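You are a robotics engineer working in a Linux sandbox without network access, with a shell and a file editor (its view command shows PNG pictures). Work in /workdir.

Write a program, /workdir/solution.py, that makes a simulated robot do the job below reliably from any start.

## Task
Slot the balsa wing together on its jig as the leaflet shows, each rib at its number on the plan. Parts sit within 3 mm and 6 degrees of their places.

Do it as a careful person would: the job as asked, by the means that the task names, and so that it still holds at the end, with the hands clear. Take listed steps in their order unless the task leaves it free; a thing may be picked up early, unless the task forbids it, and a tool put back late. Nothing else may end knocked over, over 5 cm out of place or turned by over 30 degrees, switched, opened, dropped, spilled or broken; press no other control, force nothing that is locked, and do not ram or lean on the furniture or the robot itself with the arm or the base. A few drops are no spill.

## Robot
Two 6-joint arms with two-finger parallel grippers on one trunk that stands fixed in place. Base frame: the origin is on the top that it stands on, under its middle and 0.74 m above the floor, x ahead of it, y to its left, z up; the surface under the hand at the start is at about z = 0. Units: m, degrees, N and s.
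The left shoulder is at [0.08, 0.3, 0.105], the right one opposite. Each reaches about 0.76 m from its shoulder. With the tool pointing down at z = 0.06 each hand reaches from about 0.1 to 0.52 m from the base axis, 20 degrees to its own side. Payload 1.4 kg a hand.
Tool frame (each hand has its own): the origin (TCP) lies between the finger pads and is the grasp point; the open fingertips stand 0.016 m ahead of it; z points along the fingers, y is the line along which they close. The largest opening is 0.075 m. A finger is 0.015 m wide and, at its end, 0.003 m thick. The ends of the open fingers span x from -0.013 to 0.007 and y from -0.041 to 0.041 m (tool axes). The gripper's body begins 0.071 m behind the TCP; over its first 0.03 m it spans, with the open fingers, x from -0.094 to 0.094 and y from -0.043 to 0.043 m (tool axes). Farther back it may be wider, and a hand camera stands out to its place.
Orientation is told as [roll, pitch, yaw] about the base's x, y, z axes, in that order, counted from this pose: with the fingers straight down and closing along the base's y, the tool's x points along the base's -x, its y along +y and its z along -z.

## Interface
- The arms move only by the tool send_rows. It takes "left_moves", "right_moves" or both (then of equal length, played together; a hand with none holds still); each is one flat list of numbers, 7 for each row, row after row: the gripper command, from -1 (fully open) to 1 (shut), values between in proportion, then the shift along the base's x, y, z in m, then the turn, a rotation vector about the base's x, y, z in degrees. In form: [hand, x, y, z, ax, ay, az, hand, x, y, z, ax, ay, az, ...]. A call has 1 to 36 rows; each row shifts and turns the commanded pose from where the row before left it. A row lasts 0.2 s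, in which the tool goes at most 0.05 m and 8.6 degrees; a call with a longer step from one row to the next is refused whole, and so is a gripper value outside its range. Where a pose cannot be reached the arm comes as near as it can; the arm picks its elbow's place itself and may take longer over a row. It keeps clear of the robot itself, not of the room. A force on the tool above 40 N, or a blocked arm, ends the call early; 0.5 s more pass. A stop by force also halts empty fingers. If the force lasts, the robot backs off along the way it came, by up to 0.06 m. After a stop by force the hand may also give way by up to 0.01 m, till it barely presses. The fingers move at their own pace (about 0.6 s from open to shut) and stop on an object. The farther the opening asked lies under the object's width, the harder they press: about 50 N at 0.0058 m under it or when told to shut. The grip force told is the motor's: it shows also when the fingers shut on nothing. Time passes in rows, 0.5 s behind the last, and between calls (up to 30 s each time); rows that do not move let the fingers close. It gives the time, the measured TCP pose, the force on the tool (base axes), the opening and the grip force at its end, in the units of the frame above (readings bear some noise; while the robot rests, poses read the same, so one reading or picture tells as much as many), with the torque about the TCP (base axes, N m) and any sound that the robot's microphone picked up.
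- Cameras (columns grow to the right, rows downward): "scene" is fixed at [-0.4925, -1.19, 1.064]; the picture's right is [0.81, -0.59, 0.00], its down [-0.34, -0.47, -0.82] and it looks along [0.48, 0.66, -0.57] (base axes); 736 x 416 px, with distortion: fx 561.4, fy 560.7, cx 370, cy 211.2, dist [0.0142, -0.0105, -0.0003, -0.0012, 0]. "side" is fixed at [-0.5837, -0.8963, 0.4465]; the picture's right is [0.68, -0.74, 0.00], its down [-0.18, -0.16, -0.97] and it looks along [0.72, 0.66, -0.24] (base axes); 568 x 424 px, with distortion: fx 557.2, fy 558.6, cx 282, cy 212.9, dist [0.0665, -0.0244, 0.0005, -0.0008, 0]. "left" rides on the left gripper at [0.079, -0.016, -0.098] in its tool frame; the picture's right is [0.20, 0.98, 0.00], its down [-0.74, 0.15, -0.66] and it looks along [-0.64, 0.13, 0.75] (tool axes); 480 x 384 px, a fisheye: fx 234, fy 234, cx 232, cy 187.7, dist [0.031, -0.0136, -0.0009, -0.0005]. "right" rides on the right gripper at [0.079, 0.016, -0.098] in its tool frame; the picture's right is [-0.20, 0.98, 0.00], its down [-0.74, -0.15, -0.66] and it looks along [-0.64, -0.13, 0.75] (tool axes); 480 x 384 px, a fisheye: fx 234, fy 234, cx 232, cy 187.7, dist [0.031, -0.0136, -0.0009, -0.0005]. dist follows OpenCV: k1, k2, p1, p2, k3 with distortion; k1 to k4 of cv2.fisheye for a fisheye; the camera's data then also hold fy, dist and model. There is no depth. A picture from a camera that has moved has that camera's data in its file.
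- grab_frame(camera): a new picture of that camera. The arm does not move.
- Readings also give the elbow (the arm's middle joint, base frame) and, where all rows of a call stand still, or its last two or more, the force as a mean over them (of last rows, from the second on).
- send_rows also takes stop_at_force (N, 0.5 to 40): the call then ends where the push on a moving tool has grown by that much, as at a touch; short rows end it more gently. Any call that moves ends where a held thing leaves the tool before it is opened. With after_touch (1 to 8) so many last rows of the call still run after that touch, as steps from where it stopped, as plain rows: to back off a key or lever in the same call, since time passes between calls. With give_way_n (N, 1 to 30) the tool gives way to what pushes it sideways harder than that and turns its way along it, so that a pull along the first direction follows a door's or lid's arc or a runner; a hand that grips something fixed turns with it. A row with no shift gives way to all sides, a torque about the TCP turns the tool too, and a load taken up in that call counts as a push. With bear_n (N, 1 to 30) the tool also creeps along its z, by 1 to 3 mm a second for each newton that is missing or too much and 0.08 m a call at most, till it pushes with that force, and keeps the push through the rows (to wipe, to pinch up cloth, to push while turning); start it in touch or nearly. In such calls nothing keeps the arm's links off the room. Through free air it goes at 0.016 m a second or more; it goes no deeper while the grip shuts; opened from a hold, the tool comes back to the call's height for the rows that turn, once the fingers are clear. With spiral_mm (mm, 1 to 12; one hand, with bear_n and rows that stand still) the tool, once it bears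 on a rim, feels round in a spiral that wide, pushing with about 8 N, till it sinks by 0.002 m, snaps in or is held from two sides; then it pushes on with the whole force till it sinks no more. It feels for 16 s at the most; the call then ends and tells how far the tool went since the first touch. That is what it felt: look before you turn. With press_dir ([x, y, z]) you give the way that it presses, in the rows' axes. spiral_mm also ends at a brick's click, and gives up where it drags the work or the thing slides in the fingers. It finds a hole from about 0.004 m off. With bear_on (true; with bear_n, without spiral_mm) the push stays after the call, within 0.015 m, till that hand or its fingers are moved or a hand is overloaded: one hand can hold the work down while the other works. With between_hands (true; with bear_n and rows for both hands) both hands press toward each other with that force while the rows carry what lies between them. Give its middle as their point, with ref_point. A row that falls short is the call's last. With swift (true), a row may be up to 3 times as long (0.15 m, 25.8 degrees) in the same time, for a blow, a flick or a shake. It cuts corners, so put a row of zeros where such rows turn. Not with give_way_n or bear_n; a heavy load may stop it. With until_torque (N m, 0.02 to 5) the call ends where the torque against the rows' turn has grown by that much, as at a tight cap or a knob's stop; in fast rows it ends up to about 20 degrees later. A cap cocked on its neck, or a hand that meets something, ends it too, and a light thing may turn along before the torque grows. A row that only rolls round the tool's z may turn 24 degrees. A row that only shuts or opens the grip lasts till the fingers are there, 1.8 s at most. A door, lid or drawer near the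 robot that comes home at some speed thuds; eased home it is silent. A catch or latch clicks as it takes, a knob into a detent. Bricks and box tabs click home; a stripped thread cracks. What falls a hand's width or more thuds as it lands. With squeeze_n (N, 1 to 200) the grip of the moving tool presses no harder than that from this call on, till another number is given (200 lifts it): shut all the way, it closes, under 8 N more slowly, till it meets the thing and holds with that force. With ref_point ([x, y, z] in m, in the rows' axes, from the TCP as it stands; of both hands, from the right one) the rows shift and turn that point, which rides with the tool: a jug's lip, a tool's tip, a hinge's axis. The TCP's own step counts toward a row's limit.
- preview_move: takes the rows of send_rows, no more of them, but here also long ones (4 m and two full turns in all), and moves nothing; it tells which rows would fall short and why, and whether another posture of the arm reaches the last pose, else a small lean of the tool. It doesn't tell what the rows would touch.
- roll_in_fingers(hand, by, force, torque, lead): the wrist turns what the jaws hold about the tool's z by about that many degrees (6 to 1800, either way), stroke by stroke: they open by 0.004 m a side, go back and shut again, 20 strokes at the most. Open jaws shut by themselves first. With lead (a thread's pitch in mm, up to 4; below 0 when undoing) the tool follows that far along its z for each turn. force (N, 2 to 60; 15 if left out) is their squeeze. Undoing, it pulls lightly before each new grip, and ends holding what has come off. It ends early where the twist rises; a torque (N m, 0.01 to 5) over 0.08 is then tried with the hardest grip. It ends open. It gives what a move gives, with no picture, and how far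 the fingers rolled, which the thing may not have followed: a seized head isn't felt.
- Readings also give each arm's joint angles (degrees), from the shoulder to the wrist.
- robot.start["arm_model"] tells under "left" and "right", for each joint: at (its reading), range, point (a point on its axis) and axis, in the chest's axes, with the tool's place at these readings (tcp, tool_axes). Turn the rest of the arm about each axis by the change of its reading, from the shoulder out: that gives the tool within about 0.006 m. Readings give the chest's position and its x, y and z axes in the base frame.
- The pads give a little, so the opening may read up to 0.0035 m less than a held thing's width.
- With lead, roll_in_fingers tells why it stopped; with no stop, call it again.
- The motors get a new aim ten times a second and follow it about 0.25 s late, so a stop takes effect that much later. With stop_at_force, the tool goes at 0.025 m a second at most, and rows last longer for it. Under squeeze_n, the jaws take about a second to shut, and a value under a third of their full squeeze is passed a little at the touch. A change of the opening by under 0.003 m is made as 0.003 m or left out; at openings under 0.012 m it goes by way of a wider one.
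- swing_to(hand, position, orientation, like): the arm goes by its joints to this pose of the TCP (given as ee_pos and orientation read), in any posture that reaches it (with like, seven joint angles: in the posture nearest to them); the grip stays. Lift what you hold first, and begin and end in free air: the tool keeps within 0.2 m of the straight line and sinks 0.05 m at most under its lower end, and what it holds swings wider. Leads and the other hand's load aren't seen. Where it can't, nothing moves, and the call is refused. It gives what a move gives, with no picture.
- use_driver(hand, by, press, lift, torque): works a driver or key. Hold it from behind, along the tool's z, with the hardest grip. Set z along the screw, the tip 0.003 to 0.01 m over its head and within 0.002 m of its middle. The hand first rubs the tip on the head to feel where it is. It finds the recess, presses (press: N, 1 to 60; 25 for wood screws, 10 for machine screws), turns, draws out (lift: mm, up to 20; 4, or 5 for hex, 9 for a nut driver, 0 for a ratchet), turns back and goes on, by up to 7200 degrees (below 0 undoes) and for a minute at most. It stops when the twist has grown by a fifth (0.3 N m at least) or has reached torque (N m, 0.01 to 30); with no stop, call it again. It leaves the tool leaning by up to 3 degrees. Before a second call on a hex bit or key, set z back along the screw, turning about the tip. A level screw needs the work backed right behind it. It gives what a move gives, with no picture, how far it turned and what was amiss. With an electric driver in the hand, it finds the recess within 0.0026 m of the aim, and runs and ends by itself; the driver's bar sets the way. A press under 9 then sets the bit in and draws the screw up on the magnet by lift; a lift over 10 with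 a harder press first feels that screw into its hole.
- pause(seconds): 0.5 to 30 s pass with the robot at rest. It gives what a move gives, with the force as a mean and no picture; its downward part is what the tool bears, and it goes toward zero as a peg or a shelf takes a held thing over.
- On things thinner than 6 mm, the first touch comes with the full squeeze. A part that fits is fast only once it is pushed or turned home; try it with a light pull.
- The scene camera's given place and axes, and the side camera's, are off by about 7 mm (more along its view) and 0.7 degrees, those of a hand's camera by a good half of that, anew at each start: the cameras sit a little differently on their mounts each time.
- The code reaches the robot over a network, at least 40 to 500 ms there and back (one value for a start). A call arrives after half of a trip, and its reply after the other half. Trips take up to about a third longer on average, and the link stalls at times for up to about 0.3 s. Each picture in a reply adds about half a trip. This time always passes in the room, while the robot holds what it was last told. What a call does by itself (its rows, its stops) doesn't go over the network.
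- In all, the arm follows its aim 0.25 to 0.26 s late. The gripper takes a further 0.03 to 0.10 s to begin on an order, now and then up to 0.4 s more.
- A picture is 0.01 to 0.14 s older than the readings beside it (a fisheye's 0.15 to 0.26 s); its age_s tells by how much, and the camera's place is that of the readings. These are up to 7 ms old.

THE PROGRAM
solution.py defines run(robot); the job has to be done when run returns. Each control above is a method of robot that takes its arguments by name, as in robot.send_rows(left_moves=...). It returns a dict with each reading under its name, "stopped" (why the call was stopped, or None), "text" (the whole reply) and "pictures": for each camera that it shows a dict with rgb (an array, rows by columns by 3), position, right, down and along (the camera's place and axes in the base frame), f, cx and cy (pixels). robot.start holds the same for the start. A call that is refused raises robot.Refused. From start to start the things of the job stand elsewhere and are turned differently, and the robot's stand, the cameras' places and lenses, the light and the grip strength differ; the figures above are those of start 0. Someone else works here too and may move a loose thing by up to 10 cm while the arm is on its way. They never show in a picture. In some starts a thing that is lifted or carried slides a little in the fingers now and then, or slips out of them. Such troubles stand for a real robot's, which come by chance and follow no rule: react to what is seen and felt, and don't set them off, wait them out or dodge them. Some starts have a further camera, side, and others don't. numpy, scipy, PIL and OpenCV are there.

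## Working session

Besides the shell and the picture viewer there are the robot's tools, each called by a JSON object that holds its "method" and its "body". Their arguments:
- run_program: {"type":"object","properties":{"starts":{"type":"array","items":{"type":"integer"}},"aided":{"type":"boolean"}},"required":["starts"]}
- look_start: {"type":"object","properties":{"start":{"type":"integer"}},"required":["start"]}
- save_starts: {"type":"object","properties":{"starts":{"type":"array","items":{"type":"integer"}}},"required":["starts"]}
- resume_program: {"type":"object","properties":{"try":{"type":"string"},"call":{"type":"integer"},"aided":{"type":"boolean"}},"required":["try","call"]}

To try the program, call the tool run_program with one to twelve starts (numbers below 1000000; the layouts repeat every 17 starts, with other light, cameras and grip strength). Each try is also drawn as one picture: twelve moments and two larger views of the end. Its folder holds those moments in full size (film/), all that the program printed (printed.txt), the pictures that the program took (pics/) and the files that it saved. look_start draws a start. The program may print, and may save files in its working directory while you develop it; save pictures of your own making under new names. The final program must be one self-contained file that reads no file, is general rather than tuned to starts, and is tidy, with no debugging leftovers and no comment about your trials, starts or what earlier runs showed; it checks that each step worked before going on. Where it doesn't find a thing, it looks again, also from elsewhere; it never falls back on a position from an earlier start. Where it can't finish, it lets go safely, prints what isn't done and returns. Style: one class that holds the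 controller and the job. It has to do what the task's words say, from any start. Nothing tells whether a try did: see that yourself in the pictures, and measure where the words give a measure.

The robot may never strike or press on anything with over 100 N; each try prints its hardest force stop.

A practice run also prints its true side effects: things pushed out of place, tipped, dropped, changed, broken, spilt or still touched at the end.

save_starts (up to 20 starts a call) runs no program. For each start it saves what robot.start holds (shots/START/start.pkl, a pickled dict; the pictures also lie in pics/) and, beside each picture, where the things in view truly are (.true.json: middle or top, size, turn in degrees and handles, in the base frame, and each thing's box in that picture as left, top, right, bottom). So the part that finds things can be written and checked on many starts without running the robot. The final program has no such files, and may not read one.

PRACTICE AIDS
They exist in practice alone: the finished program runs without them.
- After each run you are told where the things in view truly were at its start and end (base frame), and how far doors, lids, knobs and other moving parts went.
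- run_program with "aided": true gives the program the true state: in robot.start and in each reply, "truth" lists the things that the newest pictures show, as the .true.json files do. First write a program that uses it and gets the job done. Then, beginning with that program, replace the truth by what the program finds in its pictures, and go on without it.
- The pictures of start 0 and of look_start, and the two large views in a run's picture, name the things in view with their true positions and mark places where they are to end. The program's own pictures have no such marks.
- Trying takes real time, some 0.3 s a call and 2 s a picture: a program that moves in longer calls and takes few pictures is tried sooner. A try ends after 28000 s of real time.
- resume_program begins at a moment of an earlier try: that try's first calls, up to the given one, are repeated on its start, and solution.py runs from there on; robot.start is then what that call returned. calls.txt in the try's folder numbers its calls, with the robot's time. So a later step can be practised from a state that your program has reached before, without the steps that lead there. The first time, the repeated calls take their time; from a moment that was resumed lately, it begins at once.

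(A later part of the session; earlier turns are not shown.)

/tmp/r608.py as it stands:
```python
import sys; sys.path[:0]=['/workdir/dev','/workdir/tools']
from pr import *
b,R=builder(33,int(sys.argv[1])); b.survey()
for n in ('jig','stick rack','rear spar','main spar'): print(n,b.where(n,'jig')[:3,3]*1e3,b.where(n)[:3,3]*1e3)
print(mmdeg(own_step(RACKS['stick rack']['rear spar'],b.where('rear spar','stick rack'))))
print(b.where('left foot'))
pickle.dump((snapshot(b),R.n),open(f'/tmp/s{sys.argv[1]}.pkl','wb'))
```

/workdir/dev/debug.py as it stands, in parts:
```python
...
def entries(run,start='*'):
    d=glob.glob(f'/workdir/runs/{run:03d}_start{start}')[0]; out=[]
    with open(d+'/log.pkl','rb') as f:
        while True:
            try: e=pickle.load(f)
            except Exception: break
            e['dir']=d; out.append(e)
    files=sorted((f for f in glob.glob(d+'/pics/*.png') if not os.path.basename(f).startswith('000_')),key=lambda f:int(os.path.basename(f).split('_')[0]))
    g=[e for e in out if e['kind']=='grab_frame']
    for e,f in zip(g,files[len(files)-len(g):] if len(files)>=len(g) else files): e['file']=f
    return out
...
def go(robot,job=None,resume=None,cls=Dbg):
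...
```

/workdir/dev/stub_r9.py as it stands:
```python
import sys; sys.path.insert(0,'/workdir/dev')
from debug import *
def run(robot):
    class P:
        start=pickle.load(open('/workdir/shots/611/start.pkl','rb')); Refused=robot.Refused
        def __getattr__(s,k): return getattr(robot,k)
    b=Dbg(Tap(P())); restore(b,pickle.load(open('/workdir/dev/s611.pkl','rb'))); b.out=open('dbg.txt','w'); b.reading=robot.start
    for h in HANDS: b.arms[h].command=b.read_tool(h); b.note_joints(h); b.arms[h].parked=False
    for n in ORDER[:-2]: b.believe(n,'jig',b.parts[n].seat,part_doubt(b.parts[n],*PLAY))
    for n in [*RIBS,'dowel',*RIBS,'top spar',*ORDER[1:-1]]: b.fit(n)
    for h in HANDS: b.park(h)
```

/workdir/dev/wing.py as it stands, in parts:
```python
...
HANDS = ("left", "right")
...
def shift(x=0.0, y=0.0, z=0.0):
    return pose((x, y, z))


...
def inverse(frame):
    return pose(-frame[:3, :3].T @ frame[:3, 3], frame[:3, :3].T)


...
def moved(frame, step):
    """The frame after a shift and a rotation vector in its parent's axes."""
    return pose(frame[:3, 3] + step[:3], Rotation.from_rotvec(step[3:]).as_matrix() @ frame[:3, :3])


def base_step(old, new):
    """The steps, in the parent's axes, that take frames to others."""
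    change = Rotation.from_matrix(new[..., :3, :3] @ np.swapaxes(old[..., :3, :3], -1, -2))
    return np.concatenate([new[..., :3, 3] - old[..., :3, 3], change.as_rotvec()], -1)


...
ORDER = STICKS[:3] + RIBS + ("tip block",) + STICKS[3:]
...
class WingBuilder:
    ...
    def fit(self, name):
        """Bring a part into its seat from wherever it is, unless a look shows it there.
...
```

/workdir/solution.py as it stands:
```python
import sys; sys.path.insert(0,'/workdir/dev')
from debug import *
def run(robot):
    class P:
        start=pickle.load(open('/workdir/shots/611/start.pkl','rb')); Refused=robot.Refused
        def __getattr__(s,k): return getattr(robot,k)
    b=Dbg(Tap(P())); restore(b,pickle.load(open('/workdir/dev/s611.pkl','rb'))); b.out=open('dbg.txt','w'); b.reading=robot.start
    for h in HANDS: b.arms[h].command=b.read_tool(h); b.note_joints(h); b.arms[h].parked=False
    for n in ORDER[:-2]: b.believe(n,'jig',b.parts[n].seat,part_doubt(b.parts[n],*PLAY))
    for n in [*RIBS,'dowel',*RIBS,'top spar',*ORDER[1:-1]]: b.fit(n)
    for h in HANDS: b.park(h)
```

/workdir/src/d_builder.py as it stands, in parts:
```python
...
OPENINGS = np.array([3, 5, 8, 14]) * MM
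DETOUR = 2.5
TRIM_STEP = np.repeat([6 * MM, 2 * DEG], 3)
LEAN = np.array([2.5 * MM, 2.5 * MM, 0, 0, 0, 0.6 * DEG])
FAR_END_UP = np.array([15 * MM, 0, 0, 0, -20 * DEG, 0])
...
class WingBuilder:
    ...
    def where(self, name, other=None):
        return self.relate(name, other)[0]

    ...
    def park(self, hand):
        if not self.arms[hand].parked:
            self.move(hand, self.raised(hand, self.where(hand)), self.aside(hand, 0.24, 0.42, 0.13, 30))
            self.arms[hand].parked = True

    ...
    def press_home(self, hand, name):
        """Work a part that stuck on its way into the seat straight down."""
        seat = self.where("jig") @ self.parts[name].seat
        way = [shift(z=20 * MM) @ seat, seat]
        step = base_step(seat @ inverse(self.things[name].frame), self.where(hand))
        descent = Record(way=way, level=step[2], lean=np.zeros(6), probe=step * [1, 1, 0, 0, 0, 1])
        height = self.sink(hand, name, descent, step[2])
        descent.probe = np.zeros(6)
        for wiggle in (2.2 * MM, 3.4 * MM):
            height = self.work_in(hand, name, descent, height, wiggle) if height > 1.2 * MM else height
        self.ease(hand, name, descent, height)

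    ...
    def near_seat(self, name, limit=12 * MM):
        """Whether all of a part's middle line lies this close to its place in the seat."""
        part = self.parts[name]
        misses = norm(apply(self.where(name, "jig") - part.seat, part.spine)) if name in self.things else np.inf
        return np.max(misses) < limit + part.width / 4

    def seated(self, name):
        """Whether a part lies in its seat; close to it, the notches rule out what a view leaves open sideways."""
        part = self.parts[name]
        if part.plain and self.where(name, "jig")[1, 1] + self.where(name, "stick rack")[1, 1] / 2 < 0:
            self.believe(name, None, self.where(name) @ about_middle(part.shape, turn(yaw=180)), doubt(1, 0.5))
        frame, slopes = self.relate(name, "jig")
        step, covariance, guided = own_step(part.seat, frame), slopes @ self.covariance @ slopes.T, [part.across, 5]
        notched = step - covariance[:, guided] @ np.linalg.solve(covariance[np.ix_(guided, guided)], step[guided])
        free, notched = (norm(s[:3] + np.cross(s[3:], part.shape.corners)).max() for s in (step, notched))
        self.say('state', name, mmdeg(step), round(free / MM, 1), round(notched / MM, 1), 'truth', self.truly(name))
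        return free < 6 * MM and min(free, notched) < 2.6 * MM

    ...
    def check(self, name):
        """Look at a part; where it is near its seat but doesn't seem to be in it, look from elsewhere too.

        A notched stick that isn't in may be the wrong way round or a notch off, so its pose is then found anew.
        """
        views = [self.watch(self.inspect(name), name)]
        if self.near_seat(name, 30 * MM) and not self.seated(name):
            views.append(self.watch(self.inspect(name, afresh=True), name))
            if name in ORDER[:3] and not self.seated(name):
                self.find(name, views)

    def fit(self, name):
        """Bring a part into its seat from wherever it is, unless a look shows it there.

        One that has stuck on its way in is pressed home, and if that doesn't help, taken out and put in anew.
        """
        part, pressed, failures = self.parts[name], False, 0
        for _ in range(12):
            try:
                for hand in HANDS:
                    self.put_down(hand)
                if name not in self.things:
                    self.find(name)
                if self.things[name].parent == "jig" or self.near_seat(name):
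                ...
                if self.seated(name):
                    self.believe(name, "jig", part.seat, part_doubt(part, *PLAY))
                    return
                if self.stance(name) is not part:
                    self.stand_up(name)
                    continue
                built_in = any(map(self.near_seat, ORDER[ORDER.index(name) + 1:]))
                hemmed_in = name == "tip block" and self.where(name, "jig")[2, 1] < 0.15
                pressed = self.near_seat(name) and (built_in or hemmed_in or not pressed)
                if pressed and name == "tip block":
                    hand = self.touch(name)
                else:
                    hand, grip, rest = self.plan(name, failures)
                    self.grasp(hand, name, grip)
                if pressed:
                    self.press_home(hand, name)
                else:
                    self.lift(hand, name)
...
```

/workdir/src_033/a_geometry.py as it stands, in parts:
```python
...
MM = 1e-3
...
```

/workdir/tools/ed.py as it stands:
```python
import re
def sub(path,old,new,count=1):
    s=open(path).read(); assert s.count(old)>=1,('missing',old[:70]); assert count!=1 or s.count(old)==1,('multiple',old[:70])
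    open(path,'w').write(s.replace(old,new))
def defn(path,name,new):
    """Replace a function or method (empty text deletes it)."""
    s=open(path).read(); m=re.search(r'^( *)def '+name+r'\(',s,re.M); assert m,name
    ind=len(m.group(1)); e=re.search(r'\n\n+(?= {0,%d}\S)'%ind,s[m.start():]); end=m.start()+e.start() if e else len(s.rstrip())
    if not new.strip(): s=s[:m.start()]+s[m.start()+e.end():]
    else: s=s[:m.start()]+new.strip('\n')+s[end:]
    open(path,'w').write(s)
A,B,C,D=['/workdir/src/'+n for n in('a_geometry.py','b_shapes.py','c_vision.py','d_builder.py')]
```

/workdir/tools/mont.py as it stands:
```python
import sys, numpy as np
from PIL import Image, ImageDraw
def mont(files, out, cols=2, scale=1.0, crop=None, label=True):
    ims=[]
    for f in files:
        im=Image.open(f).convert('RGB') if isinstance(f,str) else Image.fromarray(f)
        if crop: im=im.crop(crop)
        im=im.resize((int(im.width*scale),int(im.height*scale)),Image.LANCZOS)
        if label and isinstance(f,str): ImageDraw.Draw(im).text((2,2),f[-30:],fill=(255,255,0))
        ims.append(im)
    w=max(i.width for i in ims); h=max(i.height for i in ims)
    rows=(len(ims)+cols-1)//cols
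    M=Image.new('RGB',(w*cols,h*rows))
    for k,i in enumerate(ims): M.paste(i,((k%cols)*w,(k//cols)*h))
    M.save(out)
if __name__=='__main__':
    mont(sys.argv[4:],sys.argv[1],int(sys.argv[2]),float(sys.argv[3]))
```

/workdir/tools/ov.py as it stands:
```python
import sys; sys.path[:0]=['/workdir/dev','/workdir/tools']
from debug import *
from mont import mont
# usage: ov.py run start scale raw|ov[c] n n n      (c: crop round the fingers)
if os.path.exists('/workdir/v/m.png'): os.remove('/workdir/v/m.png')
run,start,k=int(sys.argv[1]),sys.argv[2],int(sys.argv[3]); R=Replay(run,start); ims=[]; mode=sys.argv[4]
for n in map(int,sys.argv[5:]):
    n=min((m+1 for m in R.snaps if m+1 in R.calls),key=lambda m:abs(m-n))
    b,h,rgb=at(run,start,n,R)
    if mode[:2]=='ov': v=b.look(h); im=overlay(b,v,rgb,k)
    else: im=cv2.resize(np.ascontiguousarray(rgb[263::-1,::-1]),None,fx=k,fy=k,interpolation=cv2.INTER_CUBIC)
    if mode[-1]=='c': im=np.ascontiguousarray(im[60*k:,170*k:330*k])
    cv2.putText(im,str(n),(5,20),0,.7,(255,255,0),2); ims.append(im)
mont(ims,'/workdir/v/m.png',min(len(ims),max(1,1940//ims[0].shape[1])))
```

{"method": "resume_program", "body": {"try": "033_start611", "call": 707, "aided": true}}

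```text
start 611: the program crashed; ended at 2902 s after 463 calls; force stops 0; side effects: none; picture: runs/039_start611/film.png
truly, at the start (base frame, m): number one rib middle [0.388, -0.229, 0.018], turned 180.0 degrees; number two rib middle [0.289, -0.226, 0.018], turned -180.0 degrees; number three rib middle [0.454, -0.224, 0.018], turned 180.0 degrees; number four rib middle [0.223, -0.222, 0.018], turned -180.0 degrees; number five rib middle [0.355, -0.22, 0.018], turned -180.0 degrees; number six rib middle [0.487, -0.217, 0.018], turned -180.0 degrees; number seven rib middle [0.256, -0.215, 0.018], turned -180.0 degrees; number eight rib middle [0.421, -0.213, 0.018], turned -180.0 degrees; number nine rib middle [0.322, -0.211, 0.018], turned -180.0 degrees; main spar middle [0.244, 0.065, 0.019], turned -131.0 degrees; rear spar middle [0.384, 0.341, 0.018], turned 1.0 degrees; trailing edge strip middle [0.38, 0.472, 0.016], turned 6.0 degrees; leading edge dowel middle [0.383, 0.386, 0.016], turned 0.0 degrees; top spar middle [0.383, 0.42, 0.016], turned 0.0 degrees; wing tip block middle [0.428, -0.057, 0.008], turned 179.0 degrees; black gear middle [0.343, -0.41, 0.019], turned -90.0 degrees
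truly, at the end (base frame, m): number one rib middle [0.315, 0.25, 0.03], turned -89.0 degrees; number two rib middle [0.313, 0.21, 0.029], turned -89.0 degrees; number three rib middle [0.311, 0.17, 0.029], turned -89.0 degrees; number four rib middle [0.309, 0.13, 0.029], turned -89.0 degrees; number five rib middle [0.307, 0.09, 0.029], turned -89.0 degrees; number six rib middle [0.305, 0.05, 0.029], turned -89.0 degrees; number seven rib middle [0.303, 0.01, 0.029], turned -89.0 degrees; number eight rib middle [0.301, -0.03, 0.028], turned -89.0 degrees; number nine rib middle [0.285, -0.071, 0.032], turned -90.0 degrees; main spar middle [0.284, 0.086, 0.019], turned -90.0 degrees; rear spar middle [0.317, 0.087, 0.018], turned -90.0 degrees; trailing edge strip middle [0.364, 0.093, 0.016], turned -90.0 degrees; leading edge dowel middle [0.238, 0.09, 0.018], turned -90.0 degrees; top spar middle [0.383, 0.42, 0.016], turned 0.0 degrees; wing tip block middle [0.308, -0.09, 0.03], turned -89.0 degrees; wing leaflet middle [0.584, -0.098, 0.133], turned -69.0 degrees
the rib 9 isn't where it was
the rib 9 isn't where it was
the rib 9 isn't where it was
the rib 9 isn't where it was
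the rib 9 isn't where it was
the rib 9 isn't where it was
Traceback (most recent call last):
  File "solution.py", line 10, in run
    for n in [*RIBS,'dowel',*RIBS,'top spar',*ORDER[1:-1]]: b.fit(n)
                                                            ~~~~~^^^
  File "/workdir/dev/wing.py", line 1826, in fit
    raise LookupError(f"the {name} doesn't go into its seat")
LookupError: the rib 9 doesn't go into its seat
```

```bash
cd /workdir && cat tools/dl.sh; grep -vE "cand|look" runs/039_start611/dbg.txt | cut -c1-170 | sed -n 14,110p
```

```text
#!/bin/bash
# dl.sh run start from to pattern
f=$(printf "/workdir/runs/%03d_start%s/dbg.txt" $1 $2)
awk -v a=$3 -v b=$4 '{n=substr($1,2)+0; if(n>=a&&n<=b) print}' $f | grep -E "$5" | sed -E 's/([0-9]\.[0-9])[0-9]+([] ,])/\1\2/g; s/ +/ /g; s/\[ /[/g; s/ \]/]/g' | cut -c1-${6:-150}
[11] state rib 5 [ 0.09  0.24 -0.18  0.55 -0.1  -0.02] 0.4 0.5 truth (array([0.5, 0.5, 0. ]), -90.0, 0, [0.012, 0.036])
[11] state rib 5 [ 0.09  0.24 -0.18  0.55 -0.1  -0.02] 0.4 0.5 truth (array([0.5, 0.5, 0. ]), -90.0, 0, [0.012, 0.036])
[13]    shows rib 6 54 54 119 0 1847
[13] state rib 6 [ 0.13  0.27 -0.22  0.57 -0.15 -0.05] 0.5 0.6 truth (array([-0.25,  0.5 ,  0.  ]), -90.0, 0, [0.012, 0.036])
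[13] state rib 6 [ 0.13  0.27 -0.22  0.57 -0.15 -0.05] 0.5 0.6 truth (array([-0.25,  0.5 ,  0.  ]), -90.0, 0, [0.012, 0.036])
[15]    shows rib 7 48 48 115 0 1793
[15] state rib 7 [ 0.28  0.29 -0.25  0.55 -0.09  0.04] 0.5 0.6 truth (array([-0. ,  0.5,  0. ]), -90.0, 0, [0.012, 0.036])
[15] state rib 7 [ 0.28  0.29 -0.25  0.55 -0.09  0.04] 0.5 0.6 truth (array([-0. ,  0.5,  0. ]), -90.0, 0, [0.012, 0.036])
[17]    shows rib 8 56 57 114 0 1733
[17] state rib 8 [ 0.13  0.14 -0.24  0.41 -0.18  0.04] 0.4 0.5 truth (array([0.25, 0.5 , 0.  ]), -90.0, 0, [0.012, 0.036])
[17] state rib 8 [ 0.13  0.14 -0.24  0.41 -0.18  0.04] 0.4 0.5 truth (array([0.25, 0.5 , 0.  ]), -90.0, 0, [0.012, 0.036])
[19]    shows rib 9 25 38 110 0 1708
[19]    shows rib 9 40 41 111 0 1744
[19] state rib 9 [-0.11  1.21  1.49  1.47  0.83  0.72] 2.2 2.5 truth (array([0.5, 4.5, 7. ]), -88.0, 0, [0.019, 0.043])
[19] state rib 9 [-0.11  1.21  1.49  1.47  0.83  0.72] 2.2 2.5 truth (array([0.5, 4.5, 7. ]), -88.0, 0, [0.019, 0.043])
[19] state dowel [146.31 295.67  -3.19  -0.04   0.09  89.95] 501.7 307.9 truth (array([143.25, 293.5 ,  -3.3 ]), 0.0, 0, [0.012, 0.02])
[19] plan dowel left grip 4 fetch [0 0] 0.0 direct 0.0 None
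[23]    shows dowel 61 64 85 0 2559
[23]    steer [ 0.5  -0.81 -0.52  0.2   0.21  0.24] aim [-0.15 -0.05 -0.   -0.01  0.03 -0.05] trim [-0.03  0.85 -0.13 -0.18 -0.13 -0.2 ] 0.3
[26]    shows dowel 56 57 91 0 3822
[26]    steer [-1.8  -1.03 -1.07  0.03  0.45  0.18] aim [-0.14 -0.01 -0.07 -0.16 -0.14 -0.05] trim [ 1.47  0.41  0.45 -0.28 -0.4  -0.5 ] -0.3
[29]    shows dowel 59 59 91 0 3771
[29]    steer [ 1.13  0.99  0.8   0.04 -0.16 -0.  ] aim [-0.08 -0.08 -0.04 -0.06 -0.12 -0.05] trim [ 0.87  0.27  0.06 -0.29 -0.35 -0.41] 0.2
[32]    shows dowel 58 59 91 0 3779
[32]    steer [ 0.62 -0.66  0.31  0.09 -0.02 -0.09] aim [-0.11  0.07 -0.06 -0.11 -0.19 -0.01] trim [ 0.58  0.49 -0.06 -0.34 -0.33 -0.38] -1.5
[34]    gap 7.0
[38]    shows dowel 59 60 35 0 2411
[38]    held [-0.15 -0.   -0.15 -0.05  0.02  0.08]
[41]    shows dowel 66 66 37 0 2385
[41]    steer [-0.53  0.82  0.02  0.07 -0.58 -0.05] aim [ 0.01  0.    0.05  0.02 -0.01 -0.  ] trim [ 0.42 -0.47 -0.09 -0.31  0.18 -0.48] -0.5
[42]      down 23.3 [ 0.03 -5.68 23.19 -2.91 -0.52  0.15] lean [-0.11 -0.25 -0.07]  0.3
[43]      down 22.6 [-0.21 -5.31 22.58 -2.85 -0.31  0.15] lean [-0.09 -0.67 -0.15]  -0.9
[44]      down 21.9 [-0.71 -7.02 22.38 -2.86 -0.3  -0.24] lean [ 0.17 -0.25 -0.03]  0.3
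[45]      down 19.1 [-0.12 -6.76 19.8  -2.87 -0.3  -0.13] lean [0.14 0.05 0.04]  0.6
[46]      down 16.5 [-1.55 -1.36 17.06 -2.9  -0.22  0.17] lean [ 0.67 -0.5  -0.05]  0.2
[47]      down 13.8 [-0.31 -0.75 14.   -3.52 -0.25  0.16] lean [ 0.39  0.78 -0.13]  -0.8
[48]      down 10.7 [-0.82 -1.01 10.67 -3.31 -0.3  -0.03] lean [ 0.48  1.98 -0.11]  -0.3
[49]      down 7.4 [-0.33 -1.23  6.92 -2.54 -0.06 -0.  ] lean [ 0.42  2.5  -0.11]  -0.5
[50]      down 3.6 [-0.01 -0.67  3.32 -1.94 -0.05 -0.08] lean [ 0.31  2.5  -0.07]  -0.1
[51]      down 0.0 [ 0.07 -1.05  0.05 -1.17  0.19 -0.35] lean [0.27 2.5  0.1 ]  0.3
[52]      down -3.2 [ 0.32 -0.6  -1.73 -1.01 -0.17 -0.15] lean [0.11 2.5  0.18]  6.2
[53]      down -5.0 [ 0.58 -0.47 -2.07 -0.7  -0.22 -0.15] lean [-0.18  2.5   0.25]  10.1
[53]    lowered -2.1 probe [0. 0. 0.] part [ 0.63 -0.72 -2.28 -0.72 -0.16 -0.15] in hand [-0.17 -0.   -0.21 -0.07  0.03  0.08]
[54]      down -2.6 [ 0.59 -0.38 -1.55 -0.82 -0.14 -0.04] lean [-0.47  2.5   0.27]  4.7
[55]    slid [-0.13 -0.65  0.25 -0.33  0.14 -0.1 ] [-2.2, 2.0, 0.5]
[61]    shows dowel 51 52 146 0 3116
[61] state dowel [ 0.53 -0.12 -0.54  0.03  0.03 -0.09] 0.9 1.4 truth (array([0.25, 0.5 , 0.7 ]), -90.0, 0, [0.015, 0.024])
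[61] state dowel [ 0.53 -0.12 -0.54  0.03  0.03 -0.09] 0.9 1.4 truth (array([0.25, 0.5 , 0.7 ]), -90.0, 0, [0.015, 0.024])
[63]    shows rib 1 57 57 101 12 1558
[63] state rib 1 [0.07 0.13 0.07 0.24 0.01 0.05] 0.2 0.2 truth (array([0.5, 0.5, 0. ]), -90.0, 0, [0.012, 0.036])
[63] state rib 1 [0.07 0.13 0.07 0.24 0.01 0.05] 0.2 0.2 truth (array([0.5, 0.5, 0. ]), -90.0, 0, [0.012, 0.036])
[65]    shows rib 2 45 45 124 0 1963
[65] state rib 2 [ 0.26 -0.04 -0.15  0.39 -0.04  0.07] 0.4 0.3 truth (array([-0.25,  0.5 ,  0.  ]), -90.0, 0, [0.012, 0.036])
[65] state rib 2 [ 0.26 -0.04 -0.15  0.39 -0.04  0.07] 0.4 0.3 truth (array([-0.25,  0.5 ,  0.  ]), -90.0, 0, [0.012, 0.036])
[67]    shows rib 3 54 54 112 0 1823
[67] state rib 3 [ 0.17  0.12  0.    0.17  0.03 -0.  ] 0.2 0.2 truth (array([-0. ,  0.5,  0. ]), -90.0, 0, [0.012, 0.036])
[67] state rib 3 [ 0.17  0.12  0.    0.17  0.03 -0.  ] 0.2 0.2 truth (array([-0. ,  0.5,  0. ]), -90.0, 0, [0.012, 0.036])
[69]    shows rib 4 54 56 117 0 1964
[69] state rib 4 [ 0.24  0.3  -0.11  0.81 -0.06 -0.04] 0.4 0.5 truth (array([0.25, 0.5 , 0.  ]), -90.0, 0, [0.012, 0.036])
[69] state rib 4 [ 0.24  0.3  -0.11  0.81 -0.06 -0.04] 0.4 0.5 truth (array([0.25, 0.5 , 0.  ]), -90.0, 0, [0.012, 0.036])
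[71]    shows rib 5 54 55 112 0 1865
[71] state rib 5 [ 0.25  0.09 -0.2   0.27 -0.1  -0.03] 0.4 0.4 truth (array([-0.5,  0.5,  0. ]), -90.0, 0, [0.012, 0.036])
[71] state rib 5 [ 0.25  0.09 -0.2   0.27 -0.1  -0.03] 0.4 0.4 truth (array([-0.5,  0.5,  0. ]), -90.0, 0, [0.012, 0.036])
[73]    shows rib 6 54 55 111 0 1846
[73] state rib 6 [ 0.32  0.27 -0.15  0.63 -0.13 -0.05] 0.5 0.6 truth (array([-0.25,  0.5 ,  0.  ]), -90.0, 0, [0.012, 0.036])
[73] state rib 6 [ 0.32  0.27 -0.15  0.63 -0.13 -0.05] 0.5 0.6 truth (array([-0.25,  0.5 ,  0.  ]), -90.0, 0, [0.012, 0.036])
[75]    shows rib 7 50 53 108 0 1739
[75] state rib 7 [ 0.55  0.43 -0.17  0.92 -0.   -0.01] 0.7 0.8 truth (array([-0. ,  0.5,  0. ]), -90.0, 0, [0.012, 0.036])
[75] state rib 7 [ 0.55  0.43 -0.17  0.92 -0.   -0.01] 0.7 0.8 truth (array([-0. ,  0.5,  0. ]), -90.0, 0, [0.012, 0.036])
[77]    shows rib 8 51 52 106 0 1698
[77] state rib 8 [ 0.16  0.16 -0.07  0.49 -0.2  -0.02] 0.3 0.4 truth (array([0.25, 0.5 , 0.  ]), -90.0, 0, [0.012, 0.036])
[77] state rib 8 [ 0.16  0.16 -0.07  0.49 -0.2  -0.02] 0.3 0.4 truth (array([0.25, 0.5 , 0.  ]), -90.0, 0, [0.012, 0.036])
[79]    shows rib 9 8 15 100 145 1627
[79]    shows rib 9 8 14 101 145 1631
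[79]    shows rib 9 8 8 100 145 1631
[79] TROUBLE the rib 9 isn't where it was
[138] state rib 9 [  0.41   3.35   7.03  -0.38 -12.31  -0.06] 22.1 21.9 truth (array([-2.5,  3.5, 10. ]), -90.0, 12, [0.011, 0.057])
[138] plan rib 9 right grip 21 fetch [0 0] 1.7 direct 1.7 None
[142]    shows rib 9 35 35 68 0 655
[142]    steer [-2.26 -2.3   1.45 -0.44  0.69  0.55] aim [0. 0. 0. 0. 0. 0.] trim [ 1.46  1.53 -1.24  0.23 -0.44 -0.41] -1.6
[145]    shows rib 9 35 36 86 0 912
[145]    steer [ 0.35 -0.02  1.59  0.12 -0.02  0.05] aim [0. 0. 0. 0. 0. 0.] trim [ 1.58  1.47 -2.46  0.14 -0.43 -0.57] -0.5
[147]    gap 2.2
[151]    shows rib 9 22 22 52 0 623
[151]    held [0. 0. 0. 0. 0. 0.]
[154]    shows rib 9 25 26 53 0 617
[154]    steer [-0.4  -1.26  0.76 -0.28  0.15  0.17] aim [0. 0. 0. 0. 0. 0.] trim [ 1.96  2.59 -3.04  0.29 -0.59 -0.66] 0.8
[155]      down 18.3 [-1.59 -1.17 17.56 -0.14 -1.34  0.18] lean [ 0.35  0.55 -0.09]  -0.9
[156]      down 17.6 [-1.    0.19 16.56 -0.02 -1.44 -0.01] lean [ 0.4   0.42 -0.08]  0.1
[157]      down 13.3 [-0.67  0.27 11.87  0.09 -1.53 -0.1 ] lean [ 0.29  0.24 -0.04]  -0.9
[158]      down 8.6 [-1.29 -0.43  8.43  0.08 -1.33 -0.09] lean [0.48 0.42 0.01]  3.1
[159]      down 5.1 [-0.64 -0.7   7.53  0.08 -1.34 -0.09] lean [0.36 0.74 0.06]  9.6
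[160]      down 2.7 [-1.76  0.64  7.04 -0.03 -1.04  0.1 ] lean [0.79 0.38 0.01]  13.2
[161]      down 5.0 [-0.85  1.53  7.63  0.43 -1.52 -0.65] lean [ 0.77 -0.42  0.33] W 9.0
[162]      down 4.3 [-0.32  0.54  7.28  0.7  -1.71  0.1 ] lean [ 0.48 -0.73  0.28]  9.7
[163]      down 2.5 [ 0.1   0.54  6.97  0.57 -1.12  0.19] lean [-0.02 -1.04  0.19]  12.0
[163]    lowered 7.0 probe [0. 0. 0.] part [ 0.84  0.78  6.79  0.47 -1.16  0.19] in hand [0. 0. 0. 0. 0. 0.]
```

```bash
cd /workdir && tools/dl.sh 39 611 163 300 "lowered|state|plan|TROU|gap" 150 | head -30; grep look runs/039_start611/dbg.txt | awk '{printf "%s ",$1}' | cut -c1-600; cat tools/mo.sh; tools/mo.sh 1 raw 39:611:19 39:611:79 39:611:142 39:611:145 39:611:151 39:611:154 39:611:165 39:611:178
```

```text
[163] lowered 7.0 probe [0. 0. 0.] part [0.8 0.7 6.7 0.4 -1.1 0.1] in hand [0. 0. 0. 0. 0. 0.]
[172] lowered 6.9 probe [-0.2 0.2 0.3] part [0.6 0.8 6.7 0.4 -1.3 0.4] in hand [0. 0. 0. 0. 0. 0.]
[181] lowered 6.7 probe [0.1 -0.1 0.7] part [0.6 0.4 6.5 0.6 -1.0 0.8] in hand [0. 0. 0. 0. 0. 0.]
[189] lowered 6.3 probe [0.3 -0.9 0.9] part [1.5 -0.8 6.1 1. -1.0 0.9] in hand [0. 0. 0. 0. 0. 0.]
[198] lowered 5.1 probe [-0.0 -0.2 -1.1] part [0.9 0.8 5.0 0.6 -0.3 -0.9] in hand [0. 0. 0. 0. 0. 0.]
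[205] state rib 9 [2.1 0.7 6.1 1.1 -1.3 -1.1] 8.1 8.0 truth (array([1.5, 1.5, 8.]), -91.0, 5, [0.0, 0.0])
[207] state rib 9 [2.3 1.0 6.4 -0.1 -4.4 -0.7] 12.0 11.9 truth (array([1.5, 1.5, 8.]), -91.0, 5, [0.0, 0.0])
[207] plan rib 9 right grip 22 fetch [0 0] 1.9 direct 1.9 None
[219] gap 2.3
[234] state rib 9 [-0.0 -0.4 5.7 0.1 -4.0 -0.1] 10.7 10.0 truth (array([-1.5, -0.5, 8.]), -91.0, 5, [0.0, 0.0])
[236] state rib 9 [-0.0 -0.4 5.7 0.1 -4.0 -0.1] 10.7 10.2 truth (array([-1.5, -0.5, 8.]), -91.0, 5, [0.0, 0.0])
[236] plan rib 9 right grip 21 fetch [0 0] 1.8 direct 1.8 None
[245] gap 2.3
[260] TROUBLE the rib 9 isn't where it was
[286] state rib 9 [1.1 0.2 5.2 -0.7 -5.4 0.1] 11.9 12.5 truth (array([-0.5, 0.5, 7.]), -90.0, 5, [0.0, 0.0])
[288] TROUBLE the rib 9 isn't where it was
[3] [5] [7] [9] [11] [13] [15] [17] [19] [23] [26] [29] [32] [38] [41] [61] [63] [65] [67] [69] [71] [73] [75] [77] [79] [85] [87] [89] [91] [94] [96] [98] [100] [103] [105] [107] [109] [112] [114] [116] [118] [121] [123] [125] [127] [130] [132] [134] [136] [138] [142] [145] [151] [154] [165] [174] [183] [191] [205] [207] [211] [214] [217] [234] [236] [240] [243] [260] [267] [269] [271] [273] [276] [278] [280] [282] [284] [286] [288] [295] [297] [299] [301] [304] [306] [308] [310] [312] [314] [316] [320] [323] [340] [347] [349] [351] [353] [356] [358] [360] [362] [364] [366] [368] [372] [375] 
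#!/bin/bash
# mo.sh scale mode run:start:n ...   side by side
k=$1; m=$2; shift 2; i=0; rm -f /tmp/mo_*.png
for a in "$@"; do IFS=: read r s n <<<"$a"; python /workdir/tools/ov.py $r $s $k $m $n >/dev/null; cp /workdir/v/m.png /tmp/mo_$i.png; i=$((i+1)); done
python - <<'P'
import sys,glob,cv2; sys.path.insert(0,'/workdir/tools')
from mont import mont
ims=[cv2.imread(f)[...,::-1] for f in sorted(glob.glob('/tmp/mo_*.png'))]; h=min(i.shape[0] for i in ims)
mont([i[:h] for i in ims],'/workdir/v/m.png',min(len(ims),max(1,1940//ims[0].shape[1])))
P
```

```bash
cd /workdir && tools/mo.sh 1.33 raw 39:611:79 39:611:138 39:611:145 39:611:151 39:611:165 39:611:205
```

```text
Traceback (most recent call last):
  File "/workdir/tools/ov.py", line 6, in <module>
    run,start,k=int(sys.argv[1]),sys.argv[2],int(sys.argv[3]); R=Replay(run,start); ims=[]; mode=sys.argv[4]
                                             ~~~^^^^^^^^^^^^^
ValueError: invalid literal for int() with base 10: '1.33'
cp: cannot stat '/workdir/v/m.png': No such file or directory
Traceback (most recent call last):
  File "/workdir/tools/ov.py", line 6, in <module>
    run,start,k=int(sys.argv[1]),sys.argv[2],int(sys.argv[3]); R=Replay(run,start); ims=[]; mode=sys.argv[4]
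                                             ~~~^^^^^^^^^^^^^
ValueError: invalid literal for int() with base 10: '1.33'
cp: cannot stat '/workdir/v/m.png': No such file or directory
Traceback (most recent call last):
  File "/workdir/tools/ov.py", line 6, in <module>
    run,start,k=int(sys.argv[1]),sys.argv[2],int(sys.argv[3]); R=Replay(run,start); ims=[]; mode=sys.argv[4]
                                             ~~~^^^^^^^^^^^^^
ValueError: invalid literal for int() with base 10: '1.33'
cp: cannot stat '/workdir/v/m.png': No such file or directory
Traceback (most recent call last):
  File "/workdir/tools/ov.py", line 6, in <module>
    run,start,k=int(sys.argv[1]),sys.argv[2],int(sys.argv[3]); R=Replay(run,start); ims=[]; mode=sys.argv[4]
                                             ~~~^^^^^^^^^^^^^
ValueError: invalid literal for int() with base 10: '1.33'
cp: cannot stat '/workdir/v/m.png': No such file or directory
Traceback (most recent call last):
  File "/workdir/tools/ov.py", line 6, in <module>
    run,start,k=int(sys.argv[1]),sys.argv[2],int(sys.argv[3]); R=Replay(run,start); ims=[]; mode=sys.argv[4]
                                             ~~~^^^^^^^^^^^^^
ValueError: invalid literal for int() with base 10: '1.33'
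cp: cannot stat '/workdir/v/m.png': No such file or directory
Traceback (most recent call last):
  File "/workdir/tools/ov.py", line 6, in <module>
    run,start,k=int(sys.argv[1]),sys.argv[2],int(sys.argv[3]); R=Replay(run,start); ims=[]; mode=sys.argv[4]
                                             ~~~^^^^^^^^^^^^^
ValueError: invalid literal for int() with base 10: '1.33'
cp: cannot stat '/workdir/v/m.png': No such file or directory
Traceback (most recent call last):
  File "<stdin>", line 3, in <module>
ValueError: min() iterable argument is empty
```

View /workdir/v/m.png

```text
The path /workdir/v/m.png does not exist. Please provide a valid path.
```

```bash
cd /workdir && cat tools/rw.py | head -20; python tools/rw.py 39 611 79 138 145 151 165 205 234 260
```

```text
import sys,re; sys.path[:0]=['/workdir/dev','/workdir/tools']
from debug import *
E=entries(int(sys.argv[1]),sys.argv[2]); calls={e['n']:e for e in E if e['kind']=='send_rows'}
for n in map(int,sys.argv[3:]):
    if n not in calls: continue
    e=calls[n]; h=[h for h in HANDS if h+'_moves' in e['args']][0]; r=e['r']; rows=np.array(e['args'][h+'_moves']).reshape(-1,7)
    print(n,h,len(rows),'sum',(rows.sum(0)[1:4]*1e3).round(),r['time_s'],r[h+'_ee_pos'],r[h+'_orientation'],r[h+'_contact_force'],r[h+'_joint angles'])
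```

View /workdir/v/m.png

```text
The path /workdir/v/m.png does not exist. Please provide a valid path.
```

```bash
cd /workdir && cp final_033.py solution.py && cat > tools/pn.py <<'E'
# montage of a logged run's pictures by call number: run start scale n...
import sys; sys.path[:0]=['/workdir/dev','/workdir/tools']
from debug import *
E={e['n']:e for e in entries(int(sys.argv[1]),sys.argv[2]) if e['kind']=='grab_frame'}; k=float(sys.argv[3]); I=[]
for n in map(int,sys.argv[4:]):
    im=cv2.resize(np.ascontiguousarray(cv2.imread(E[n]['file'])[:300][::-1,::-1]),None,fx=k,fy=k,interpolation=cv2.INTER_CUBIC); cv2.putText(im,str(n),(3,14),0,.5,(0,255,255),1); I.append(im)
c=min(len(I),int(1940//I[0].shape[1])); I+=[I[0]*0]*(-len(I)%c); cv2.imwrite('/workdir/v/m.png',np.vstack([np.hstack(I[i:i+c]) for i in range(0,len(I),c)]))
E
python tools/pn.py 39 611 1.33 79 138 145 151 165 205; ls -la v/m.png
```

```text
-rw-r--r-- 1 agent agent 2170203 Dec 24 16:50 v/m.png
```

View /workdir/v/m.png

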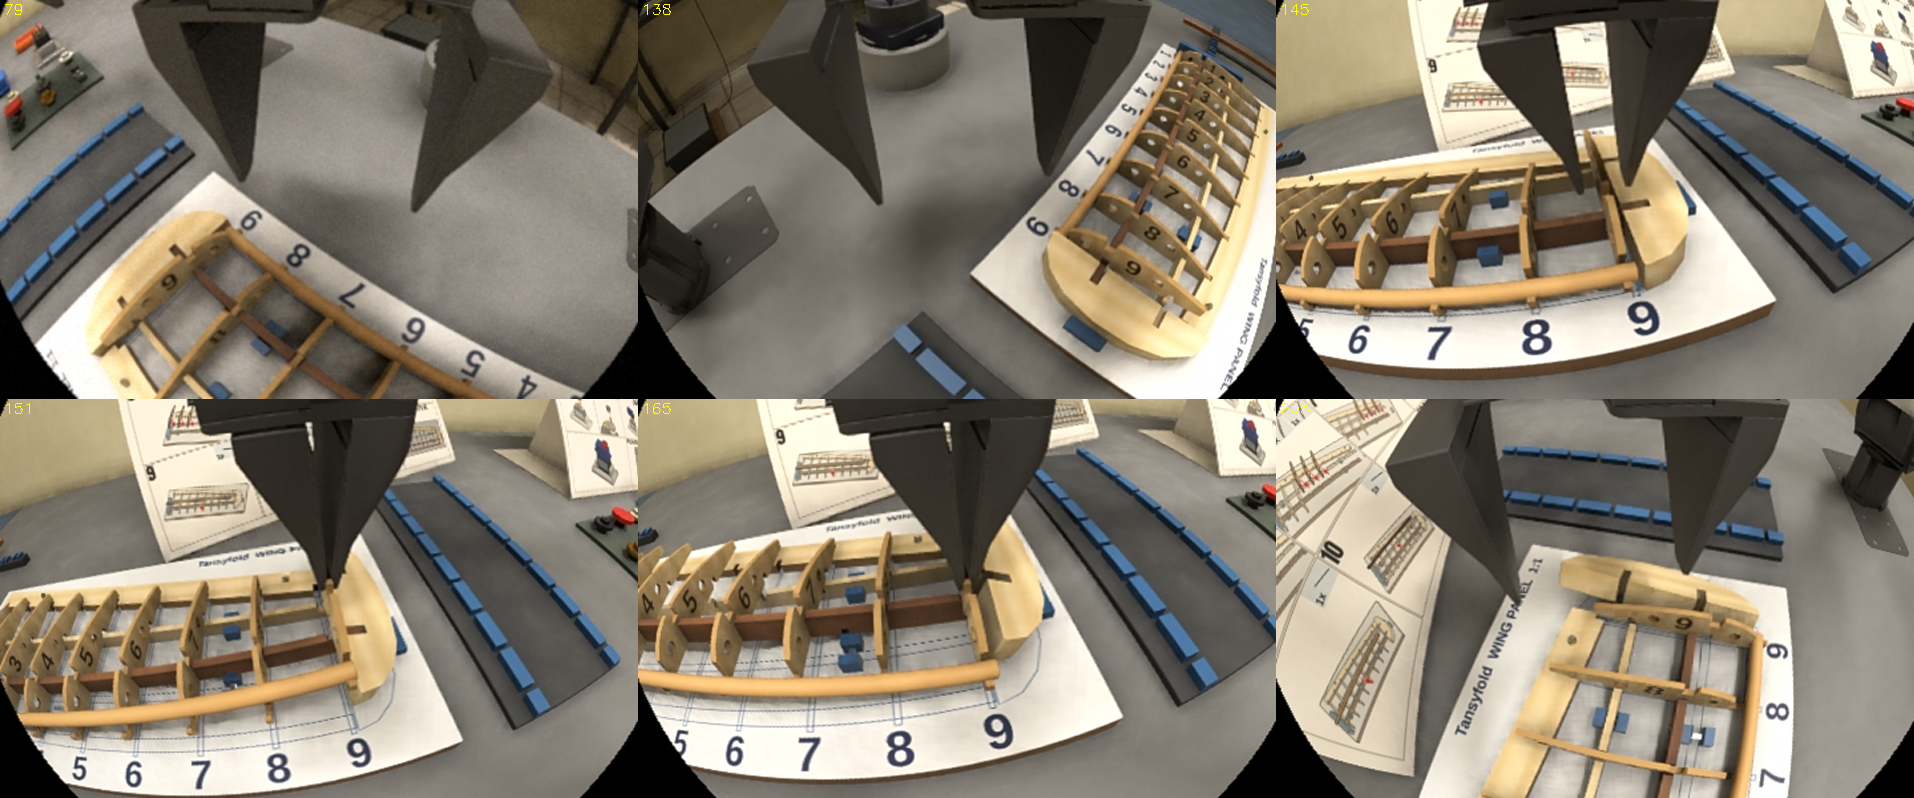

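```bash
cd /workdir && cat > /tmp/st.py <<'E'
import re,glob,numpy as np,collections,sys
D=collections.defaultdict(list); M=collections.defaultdict(list)
for run in sys.argv[1:]:
  for f in glob.glob(f'/workdir/runs/0{run}_*/dbg.txt'):
    prev=''; seen=set()
    for l in open(f):
        m=re.match(r'\[(\d+)\] state (.+?) \[.*?\] ([\d.]+) ([\d.]+) truth \(array\(\[(.*?)\]',l)
        if m and 'shows' in prev:
            t=np.array([float(x) for x in m[5].split(',')])
            if abs(t).max()<1.6:
                k=re.sub(r' [2-8]',' n',m[2])+(' again' if m[2] in seen else ''); seen.add(m[2]); D[k].append(min(float(m[3]),float(m[4]))); M[k].append(int(prev.split()[-5]))
        prev=l
for k in sorted(D): print(f'{k:22s}',len(D[k]),np.percentile(D[k],[50,90,99,100]).round(1),'match',np.percentile(M[k],[0,1,10,50]).round())
E
python /tmp/st.py 21 22 31 32
```

```text
dowel                  46 [1.  1.5 2.4 2.8] match [37. 42. 54. 62.]
dowel again            48 [0.9 1.4 2.6 3.1] match [39. 42. 49. 62.]
main spar              47 [0.4 0.5 0.7 0.7] match [42. 50. 63. 68.]
rear spar              47 [0.5 0.7 0.9 0.9] match [29. 38. 59. 63.]
rear spar again        46 [0.8 1.1 1.2 1.2] match [33. 42. 58. 65.]
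rib 1                  47 [0.6 0.8 1.1 1.2] match [24. 26. 34. 44.]
rib 1 again            46 [0.3 0.5 1.  1.3] match [34. 40. 50. 57.]
rib 9                  46 [0.6 0.8 1.  1. ] match [30. 30. 33. 48.]
rib 9 again            46 [0.6 0.8 0.9 0.9] match [39. 39. 42. 52.]
rib n                  322 [0.6 0.9 1.2 1.8] match [22. 27. 33. 45.]
rib n again            323 [0.4 0.6 0.9 1.1] match [37. 43. 50. 56.]
tip block              46 [1.2 1.9 2.6 2.6] match [59. 59. 63. 68.]
tip block again        48 [0.9 1.4 2.2 2.8] match [52. 53. 62. 68.]
top spar               46 [1.2 1.8 2.2 2.4] match [40. 40. 45. 50.]
trailing edge          47 [0.5 0.6 1.  1.2] match [51. 51. 58. 66.]
trailing edge again    46 [0.4 0.6 1.3 1.7] match [45. 49. 57. 65.]
```

```bash
cd /workdir && cat > /tmp/e3.py <<'E'
import sys; sys.path.insert(0,'/workdir/tools')
from ed import *
sub(D,'''        """Work a part that stuck on its way into the seat straight down."""
        seat = self.where("jig") @ self.parts[name].seat
        way = [shift(z=20 * MM) @ seat, seat]
        step = base_step(seat @ inverse(self.things[name].frame), self.where(hand))
''','''        """Work a part that stuck on its way into the seat straight down, levelling it as it goes."""
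        seat, held = self.where("jig") @ self.parts[name].seat, self.things[name].frame
        step = base_step(seat @ inverse(held), self.where(hand))
        way = [moved(seat @ inverse(held), np.r_[0, 0, max(step[2], 3 * MM), step[3:5], 0]) @ held, seat]
''')
sub(D,"    def seated(self, name):","    def seated(self, name, limit=2.6 * MM):")
sub(D,"min(free, notched) < 2.6 * MM","min(free, notched) < limit")
sub(D,'''        """Look at a part; where it is near its seat but doesn't seem to be in it, look from elsewhere too.
''','''        """Look at a part; where it is near its seat but not plainly in it, look from elsewhere too.
''')
sub(D,"        if self.near_seat(name, 30 * MM) and not self.seated(name):","        if self.near_seat(name, ASKEW) and not self.seated(name, 1.3 * MM):")
sub(D,'''                pressed = self.near_seat(name) and (built_in or hemmed_in or not pressed)
''','''                pressed = self.near_seat(name, ASKEW) if built_in else self.near_seat(name) and (hemmed_in or not pressed)
''')
sub(D,'''        One that has stuck on its way in is pressed home, and if that doesn't help, taken out and put in anew.
''','''        One that has stuck on its way in is pressed home. If that doesn't help, it is taken out and put in anew, unless
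        later parts are in, which would come out with it.
''')
sub(D,'''DETOUR = 2.5
''','''DETOUR = 2.5
ASKEW = 30 * MM
''')
E
python /tmp/e3.py && ./mk && cp dev/stub_r9.py solution.py
```

```text
(no output)
```

{"method": "resume_program", "body": {"try": "033_start611", "call": 707, "aided": true}}

```text
start 611: the program ran to its end; ended at 1985 s after 182 calls; force stops 0; side effects: none; picture: runs/040_start611/film.png
truly, at the start (base frame, m): number one rib middle [0.388, -0.229, 0.018], turned 180.0 degrees; number two rib middle [0.289, -0.226, 0.018], turned -180.0 degrees; number three rib middle [0.454, -0.224, 0.018], turned 180.0 degrees; number four rib middle [0.223, -0.222, 0.018], turned -180.0 degrees; number five rib middle [0.355, -0.22, 0.018], turned -180.0 degrees; number six rib middle [0.487, -0.217, 0.018], turned -180.0 degrees; number seven rib middle [0.256, -0.215, 0.018], turned -180.0 degrees; number eight rib middle [0.421, -0.213, 0.018], turned -180.0 degrees; number nine rib middle [0.322, -0.211, 0.018], turned -180.0 degrees; main spar middle [0.244, 0.065, 0.019], turned -131.0 degrees; rear spar middle [0.384, 0.341, 0.018], turned 1.0 degrees; trailing edge strip middle [0.38, 0.472, 0.016], turned 6.0 degrees; leading edge dowel middle [0.383, 0.386, 0.016], turned 0.0 degrees; top spar middle [0.383, 0.42, 0.016], turned 0.0 degrees; wing tip block middle [0.428, -0.057, 0.008], turned 179.0 degrees; black gear middle [0.343, -0.41, 0.019], turned -90.0 degrees
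truly, at the end (base frame, m): number one rib middle [0.305, 0.25, 0.024], turned -90.0 degrees; number two rib middle [0.302, 0.21, 0.024], turned -90.0 degrees; number three rib middle [0.3, 0.17, 0.024], turned -90.0 degrees; number four rib middle [0.298, 0.13, 0.024], turned -90.0 degrees; number five rib middle [0.296, 0.09, 0.024], turned -90.0 degrees; number six rib middle [0.294, 0.05, 0.024], turned -90.0 degrees; number seven rib middle [0.292, 0.01, 0.024], turned -90.0 degrees; number eight rib middle [0.289, -0.03, 0.024], turned -90.0 degrees; number nine rib middle [0.287, -0.07, 0.024], turned -90.0 degrees; main spar middle [0.271, 0.087, 0.019], turned -90.0 degrees; rear spar middle [0.317, 0.087, 0.018], turned -90.0 degrees; trailing edge strip middle [0.365, 0.093, 0.016], turned -90.0 degrees; leading edge dowel middle [0.241, 0.093, 0.019], turned -90.0 degrees; top spar middle [0.272, 0.093, 0.033], turned -90.0 degrees; wing tip block middle [0.295, -0.089, 0.02], turned -90.0 degrees; ball bearing middle [0.233, -0.41, 0.017], turned -90.0 degrees
```

```bash
cd /workdir && tools/dl.sh 40 611 19 60 "lowered|state rib|plan|TROU|gap|down|shows rib" 150 | head -36; tools/dl.sh 40 611 61 300 "state" 200 | uniq | sed -E 's/\[[-0-9. ]+\] ([0-9.]+ [0-9.]+) truth.*/\1/; s/state //' | tr '\n' ';'
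```

```text
[19] shows rib 9 26 39 109 0 1664
[19] shows rib 9 41 42 111 0 1762
[19] state rib 9 [-0.1 1.3 1.7 1.5 0.1 1.1] 3.2 2.5 truth (array([0.5, 4.5, 7.]), -88.0, 0, [0.0, 0.0])
[22] shows rib 9 7 60 65 3 989
[22] shows rib 9 59 59 95 0 1675
[22] state rib 9 [0.2 4.5 6.3 -0.0 -0.6 1.5] 9.6 13.6 truth (array([0.5, 4.5, 7.]), -88.0, 0, [0.0, 0.0])
[22] plan rib 9 right grip 22 fetch [0 0] 1.1 direct 1.1 None
[26] shows rib 9 56 55 77 0 655
[29] shows rib 9 44 45 92 0 980
[32] shows rib 9 46 46 101 0 1000
[35] shows rib 9 45 45 100 0 1022
[38] shows rib 9 44 44 101 0 1030
[40] gap 2.2
[41] down 3.9 [-0.9 5.2 6.3 -0.2 -0.2 1.6] lean [0.2 -0.0 0.0] 6.0
[42] down 3.0 [-0.4 4.9 6.0 -0.2 -0.0 1.4] lean [0.1 0.0 0.1] 6.8
[43] down 1.3 [-0.5 4.8 5.8 -0.1 0.0 1.5] lean [0.2 0.2 0.1] 9.8
[44] down 3.8 [0.0 0.9 5.5 -0.1 0.2 -0.2] lean [0.2 -0.2 0.3] W 1.5
[45] down 2.2 [0.2 -0.2 4.2 0.0 0.2 0.1] lean [0.1 -0.1 0.2] 1.0
[46] down 0.9 [0.0 -0.0 3.2 0.1 0.2 0.2] lean [0.0 -0.1 0.1] 2.0
[47] down -0.0 [-0.9 0.5 2.9 0.2 0.1 0.4] lean [0.5 -0.4 -0.0] 3.8
[48] down -1.8 [-0.5 0.2 2.7 0.3 0.3 0.2] lean [0.8 -0.5 -0.1] 6.4
[49] down 0.7 [0.1 1.0 1.2 0.1 0.2 -0.8] lean [0.7 -1.0 0.2] W 0.4
[50] down -2.1 [0.2 0.7 -0.5 0.4 0.0 -0.0] lean [0.6 -1.4 0.2] 3.0
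[51] down -3.8 [0.1 0.9 -0.7 0.4 0.2 0.0] lean [0.5 -1.8 0.2] 5.7
[52] down -1.3 [0.2 0.4 -0.3 0.4 0.2 0.0] lean [0.4 -2.1 0.2] 0.9
[58] shows rib 9 67 68 58 0 865
[58] state rib 9 [0.8 0.7 -0.2 0.1 -0.3 -0.0] 1.2 1.3 truth (array([0.5, 0.5, 0.]), -90.0, 0, [0.0, 0.0])
[58] state rib 9 [0.8 0.7 -0.2 0.1 -0.3 -0.0] 1.2 1.3 truth (array([0.5, 0.5, 0.]), -90.0, 0, [0.0, 0.0])
[58] plan dowel left grip 4 fetch [0 0] 0.0 direct 0.0 None
[96] dowel 2.1 2.4;[98] dowel 2.1 1.9;[100] rib 1 0.8 1.1;[102] rib 2 0.5 0.6;[104] rib 3 0.5 0.5;[106] rib 4 0.5 0.6;[108] rib 5 0.4 0.5;[110] rib 6 0.5 0.5;[112] rib 7 0.8 0.8;[114] rib 8 0.7 0.6;[116] rib 9 0.8 0.9;[116] top spar 498.6 475.6;[155] top spar 1.2 1.9;[157] rear spar 0.6 0.8;[159] trailing edge 0.4 0.4;[161] rib 1 0.5 0.3;[163] rib 2 0.7 0.8;[165] rib 3 0.4 0.4;[167] rib 4 0.7 0.7;[169] rib 5 0.6 0.6;[171] rib 6 0.6 0.6;[173] rib 7 0.8 0.8;[175] rib 8 0.8 0.8;[177] rib 9 0.9 1.0;[179] tip block 1.4 0.7;[181] dowel 1.2 1.9;
```

```bash
cd /workdir && sed -i '$d' /tmp/r608.py; python /tmp/r608.py 608 2>&1 | grep -E "rack|absent|spar " | cut -c1-200 | grep -v "shows\|cand"; wc -l runs/039_start611/calls.txt; sed -n '1p;785,787p' runs/039_start611/calls.txt; cat > solution.py <<'E'
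import sys; sys.path.insert(0,'/workdir/dev')
from debug import *
def job(b):
    for n in ['rib 9','dowel','top spar',*ORDER[1:-1]]: b.fit(n)
    for h in HANDS: b.park(h)
def run(robot): go(robot,job,resume=(39,611,78))
E
```

```text
[44] rib rack [(0.42, 1039, array([ 353., -220.,   -0.])), (0.22, 999, array([ 353., -259.,   -1.])), (0.37, 1090, array([ 320., -220.,   -0.]))]
[52] absent [] 0.56
[52] stick rack [(0.27, 515, array([375., 297.,   0.])), (0.26, 1028, array([415., 296.,   0.])), (0.21, 511, array([343., 295.,   1.]))]
[59] absent ['main spar'] 0.34
stick rack [106.73 231.61  -0.02] [375.05 296.28  -0.02]
rear spar [106.74 263.77  11.9 ] [375.07 328.44  11.9 ]
main spar [59.04 96.88 11.96] [327.37 161.56  11.96]
1170 runs/039_start611/calls.txt
1 3.0 s send_rows
785 1760.4 s send_rows
786 1760.7 s grab_frame
787 1763.8 s send_rows
```

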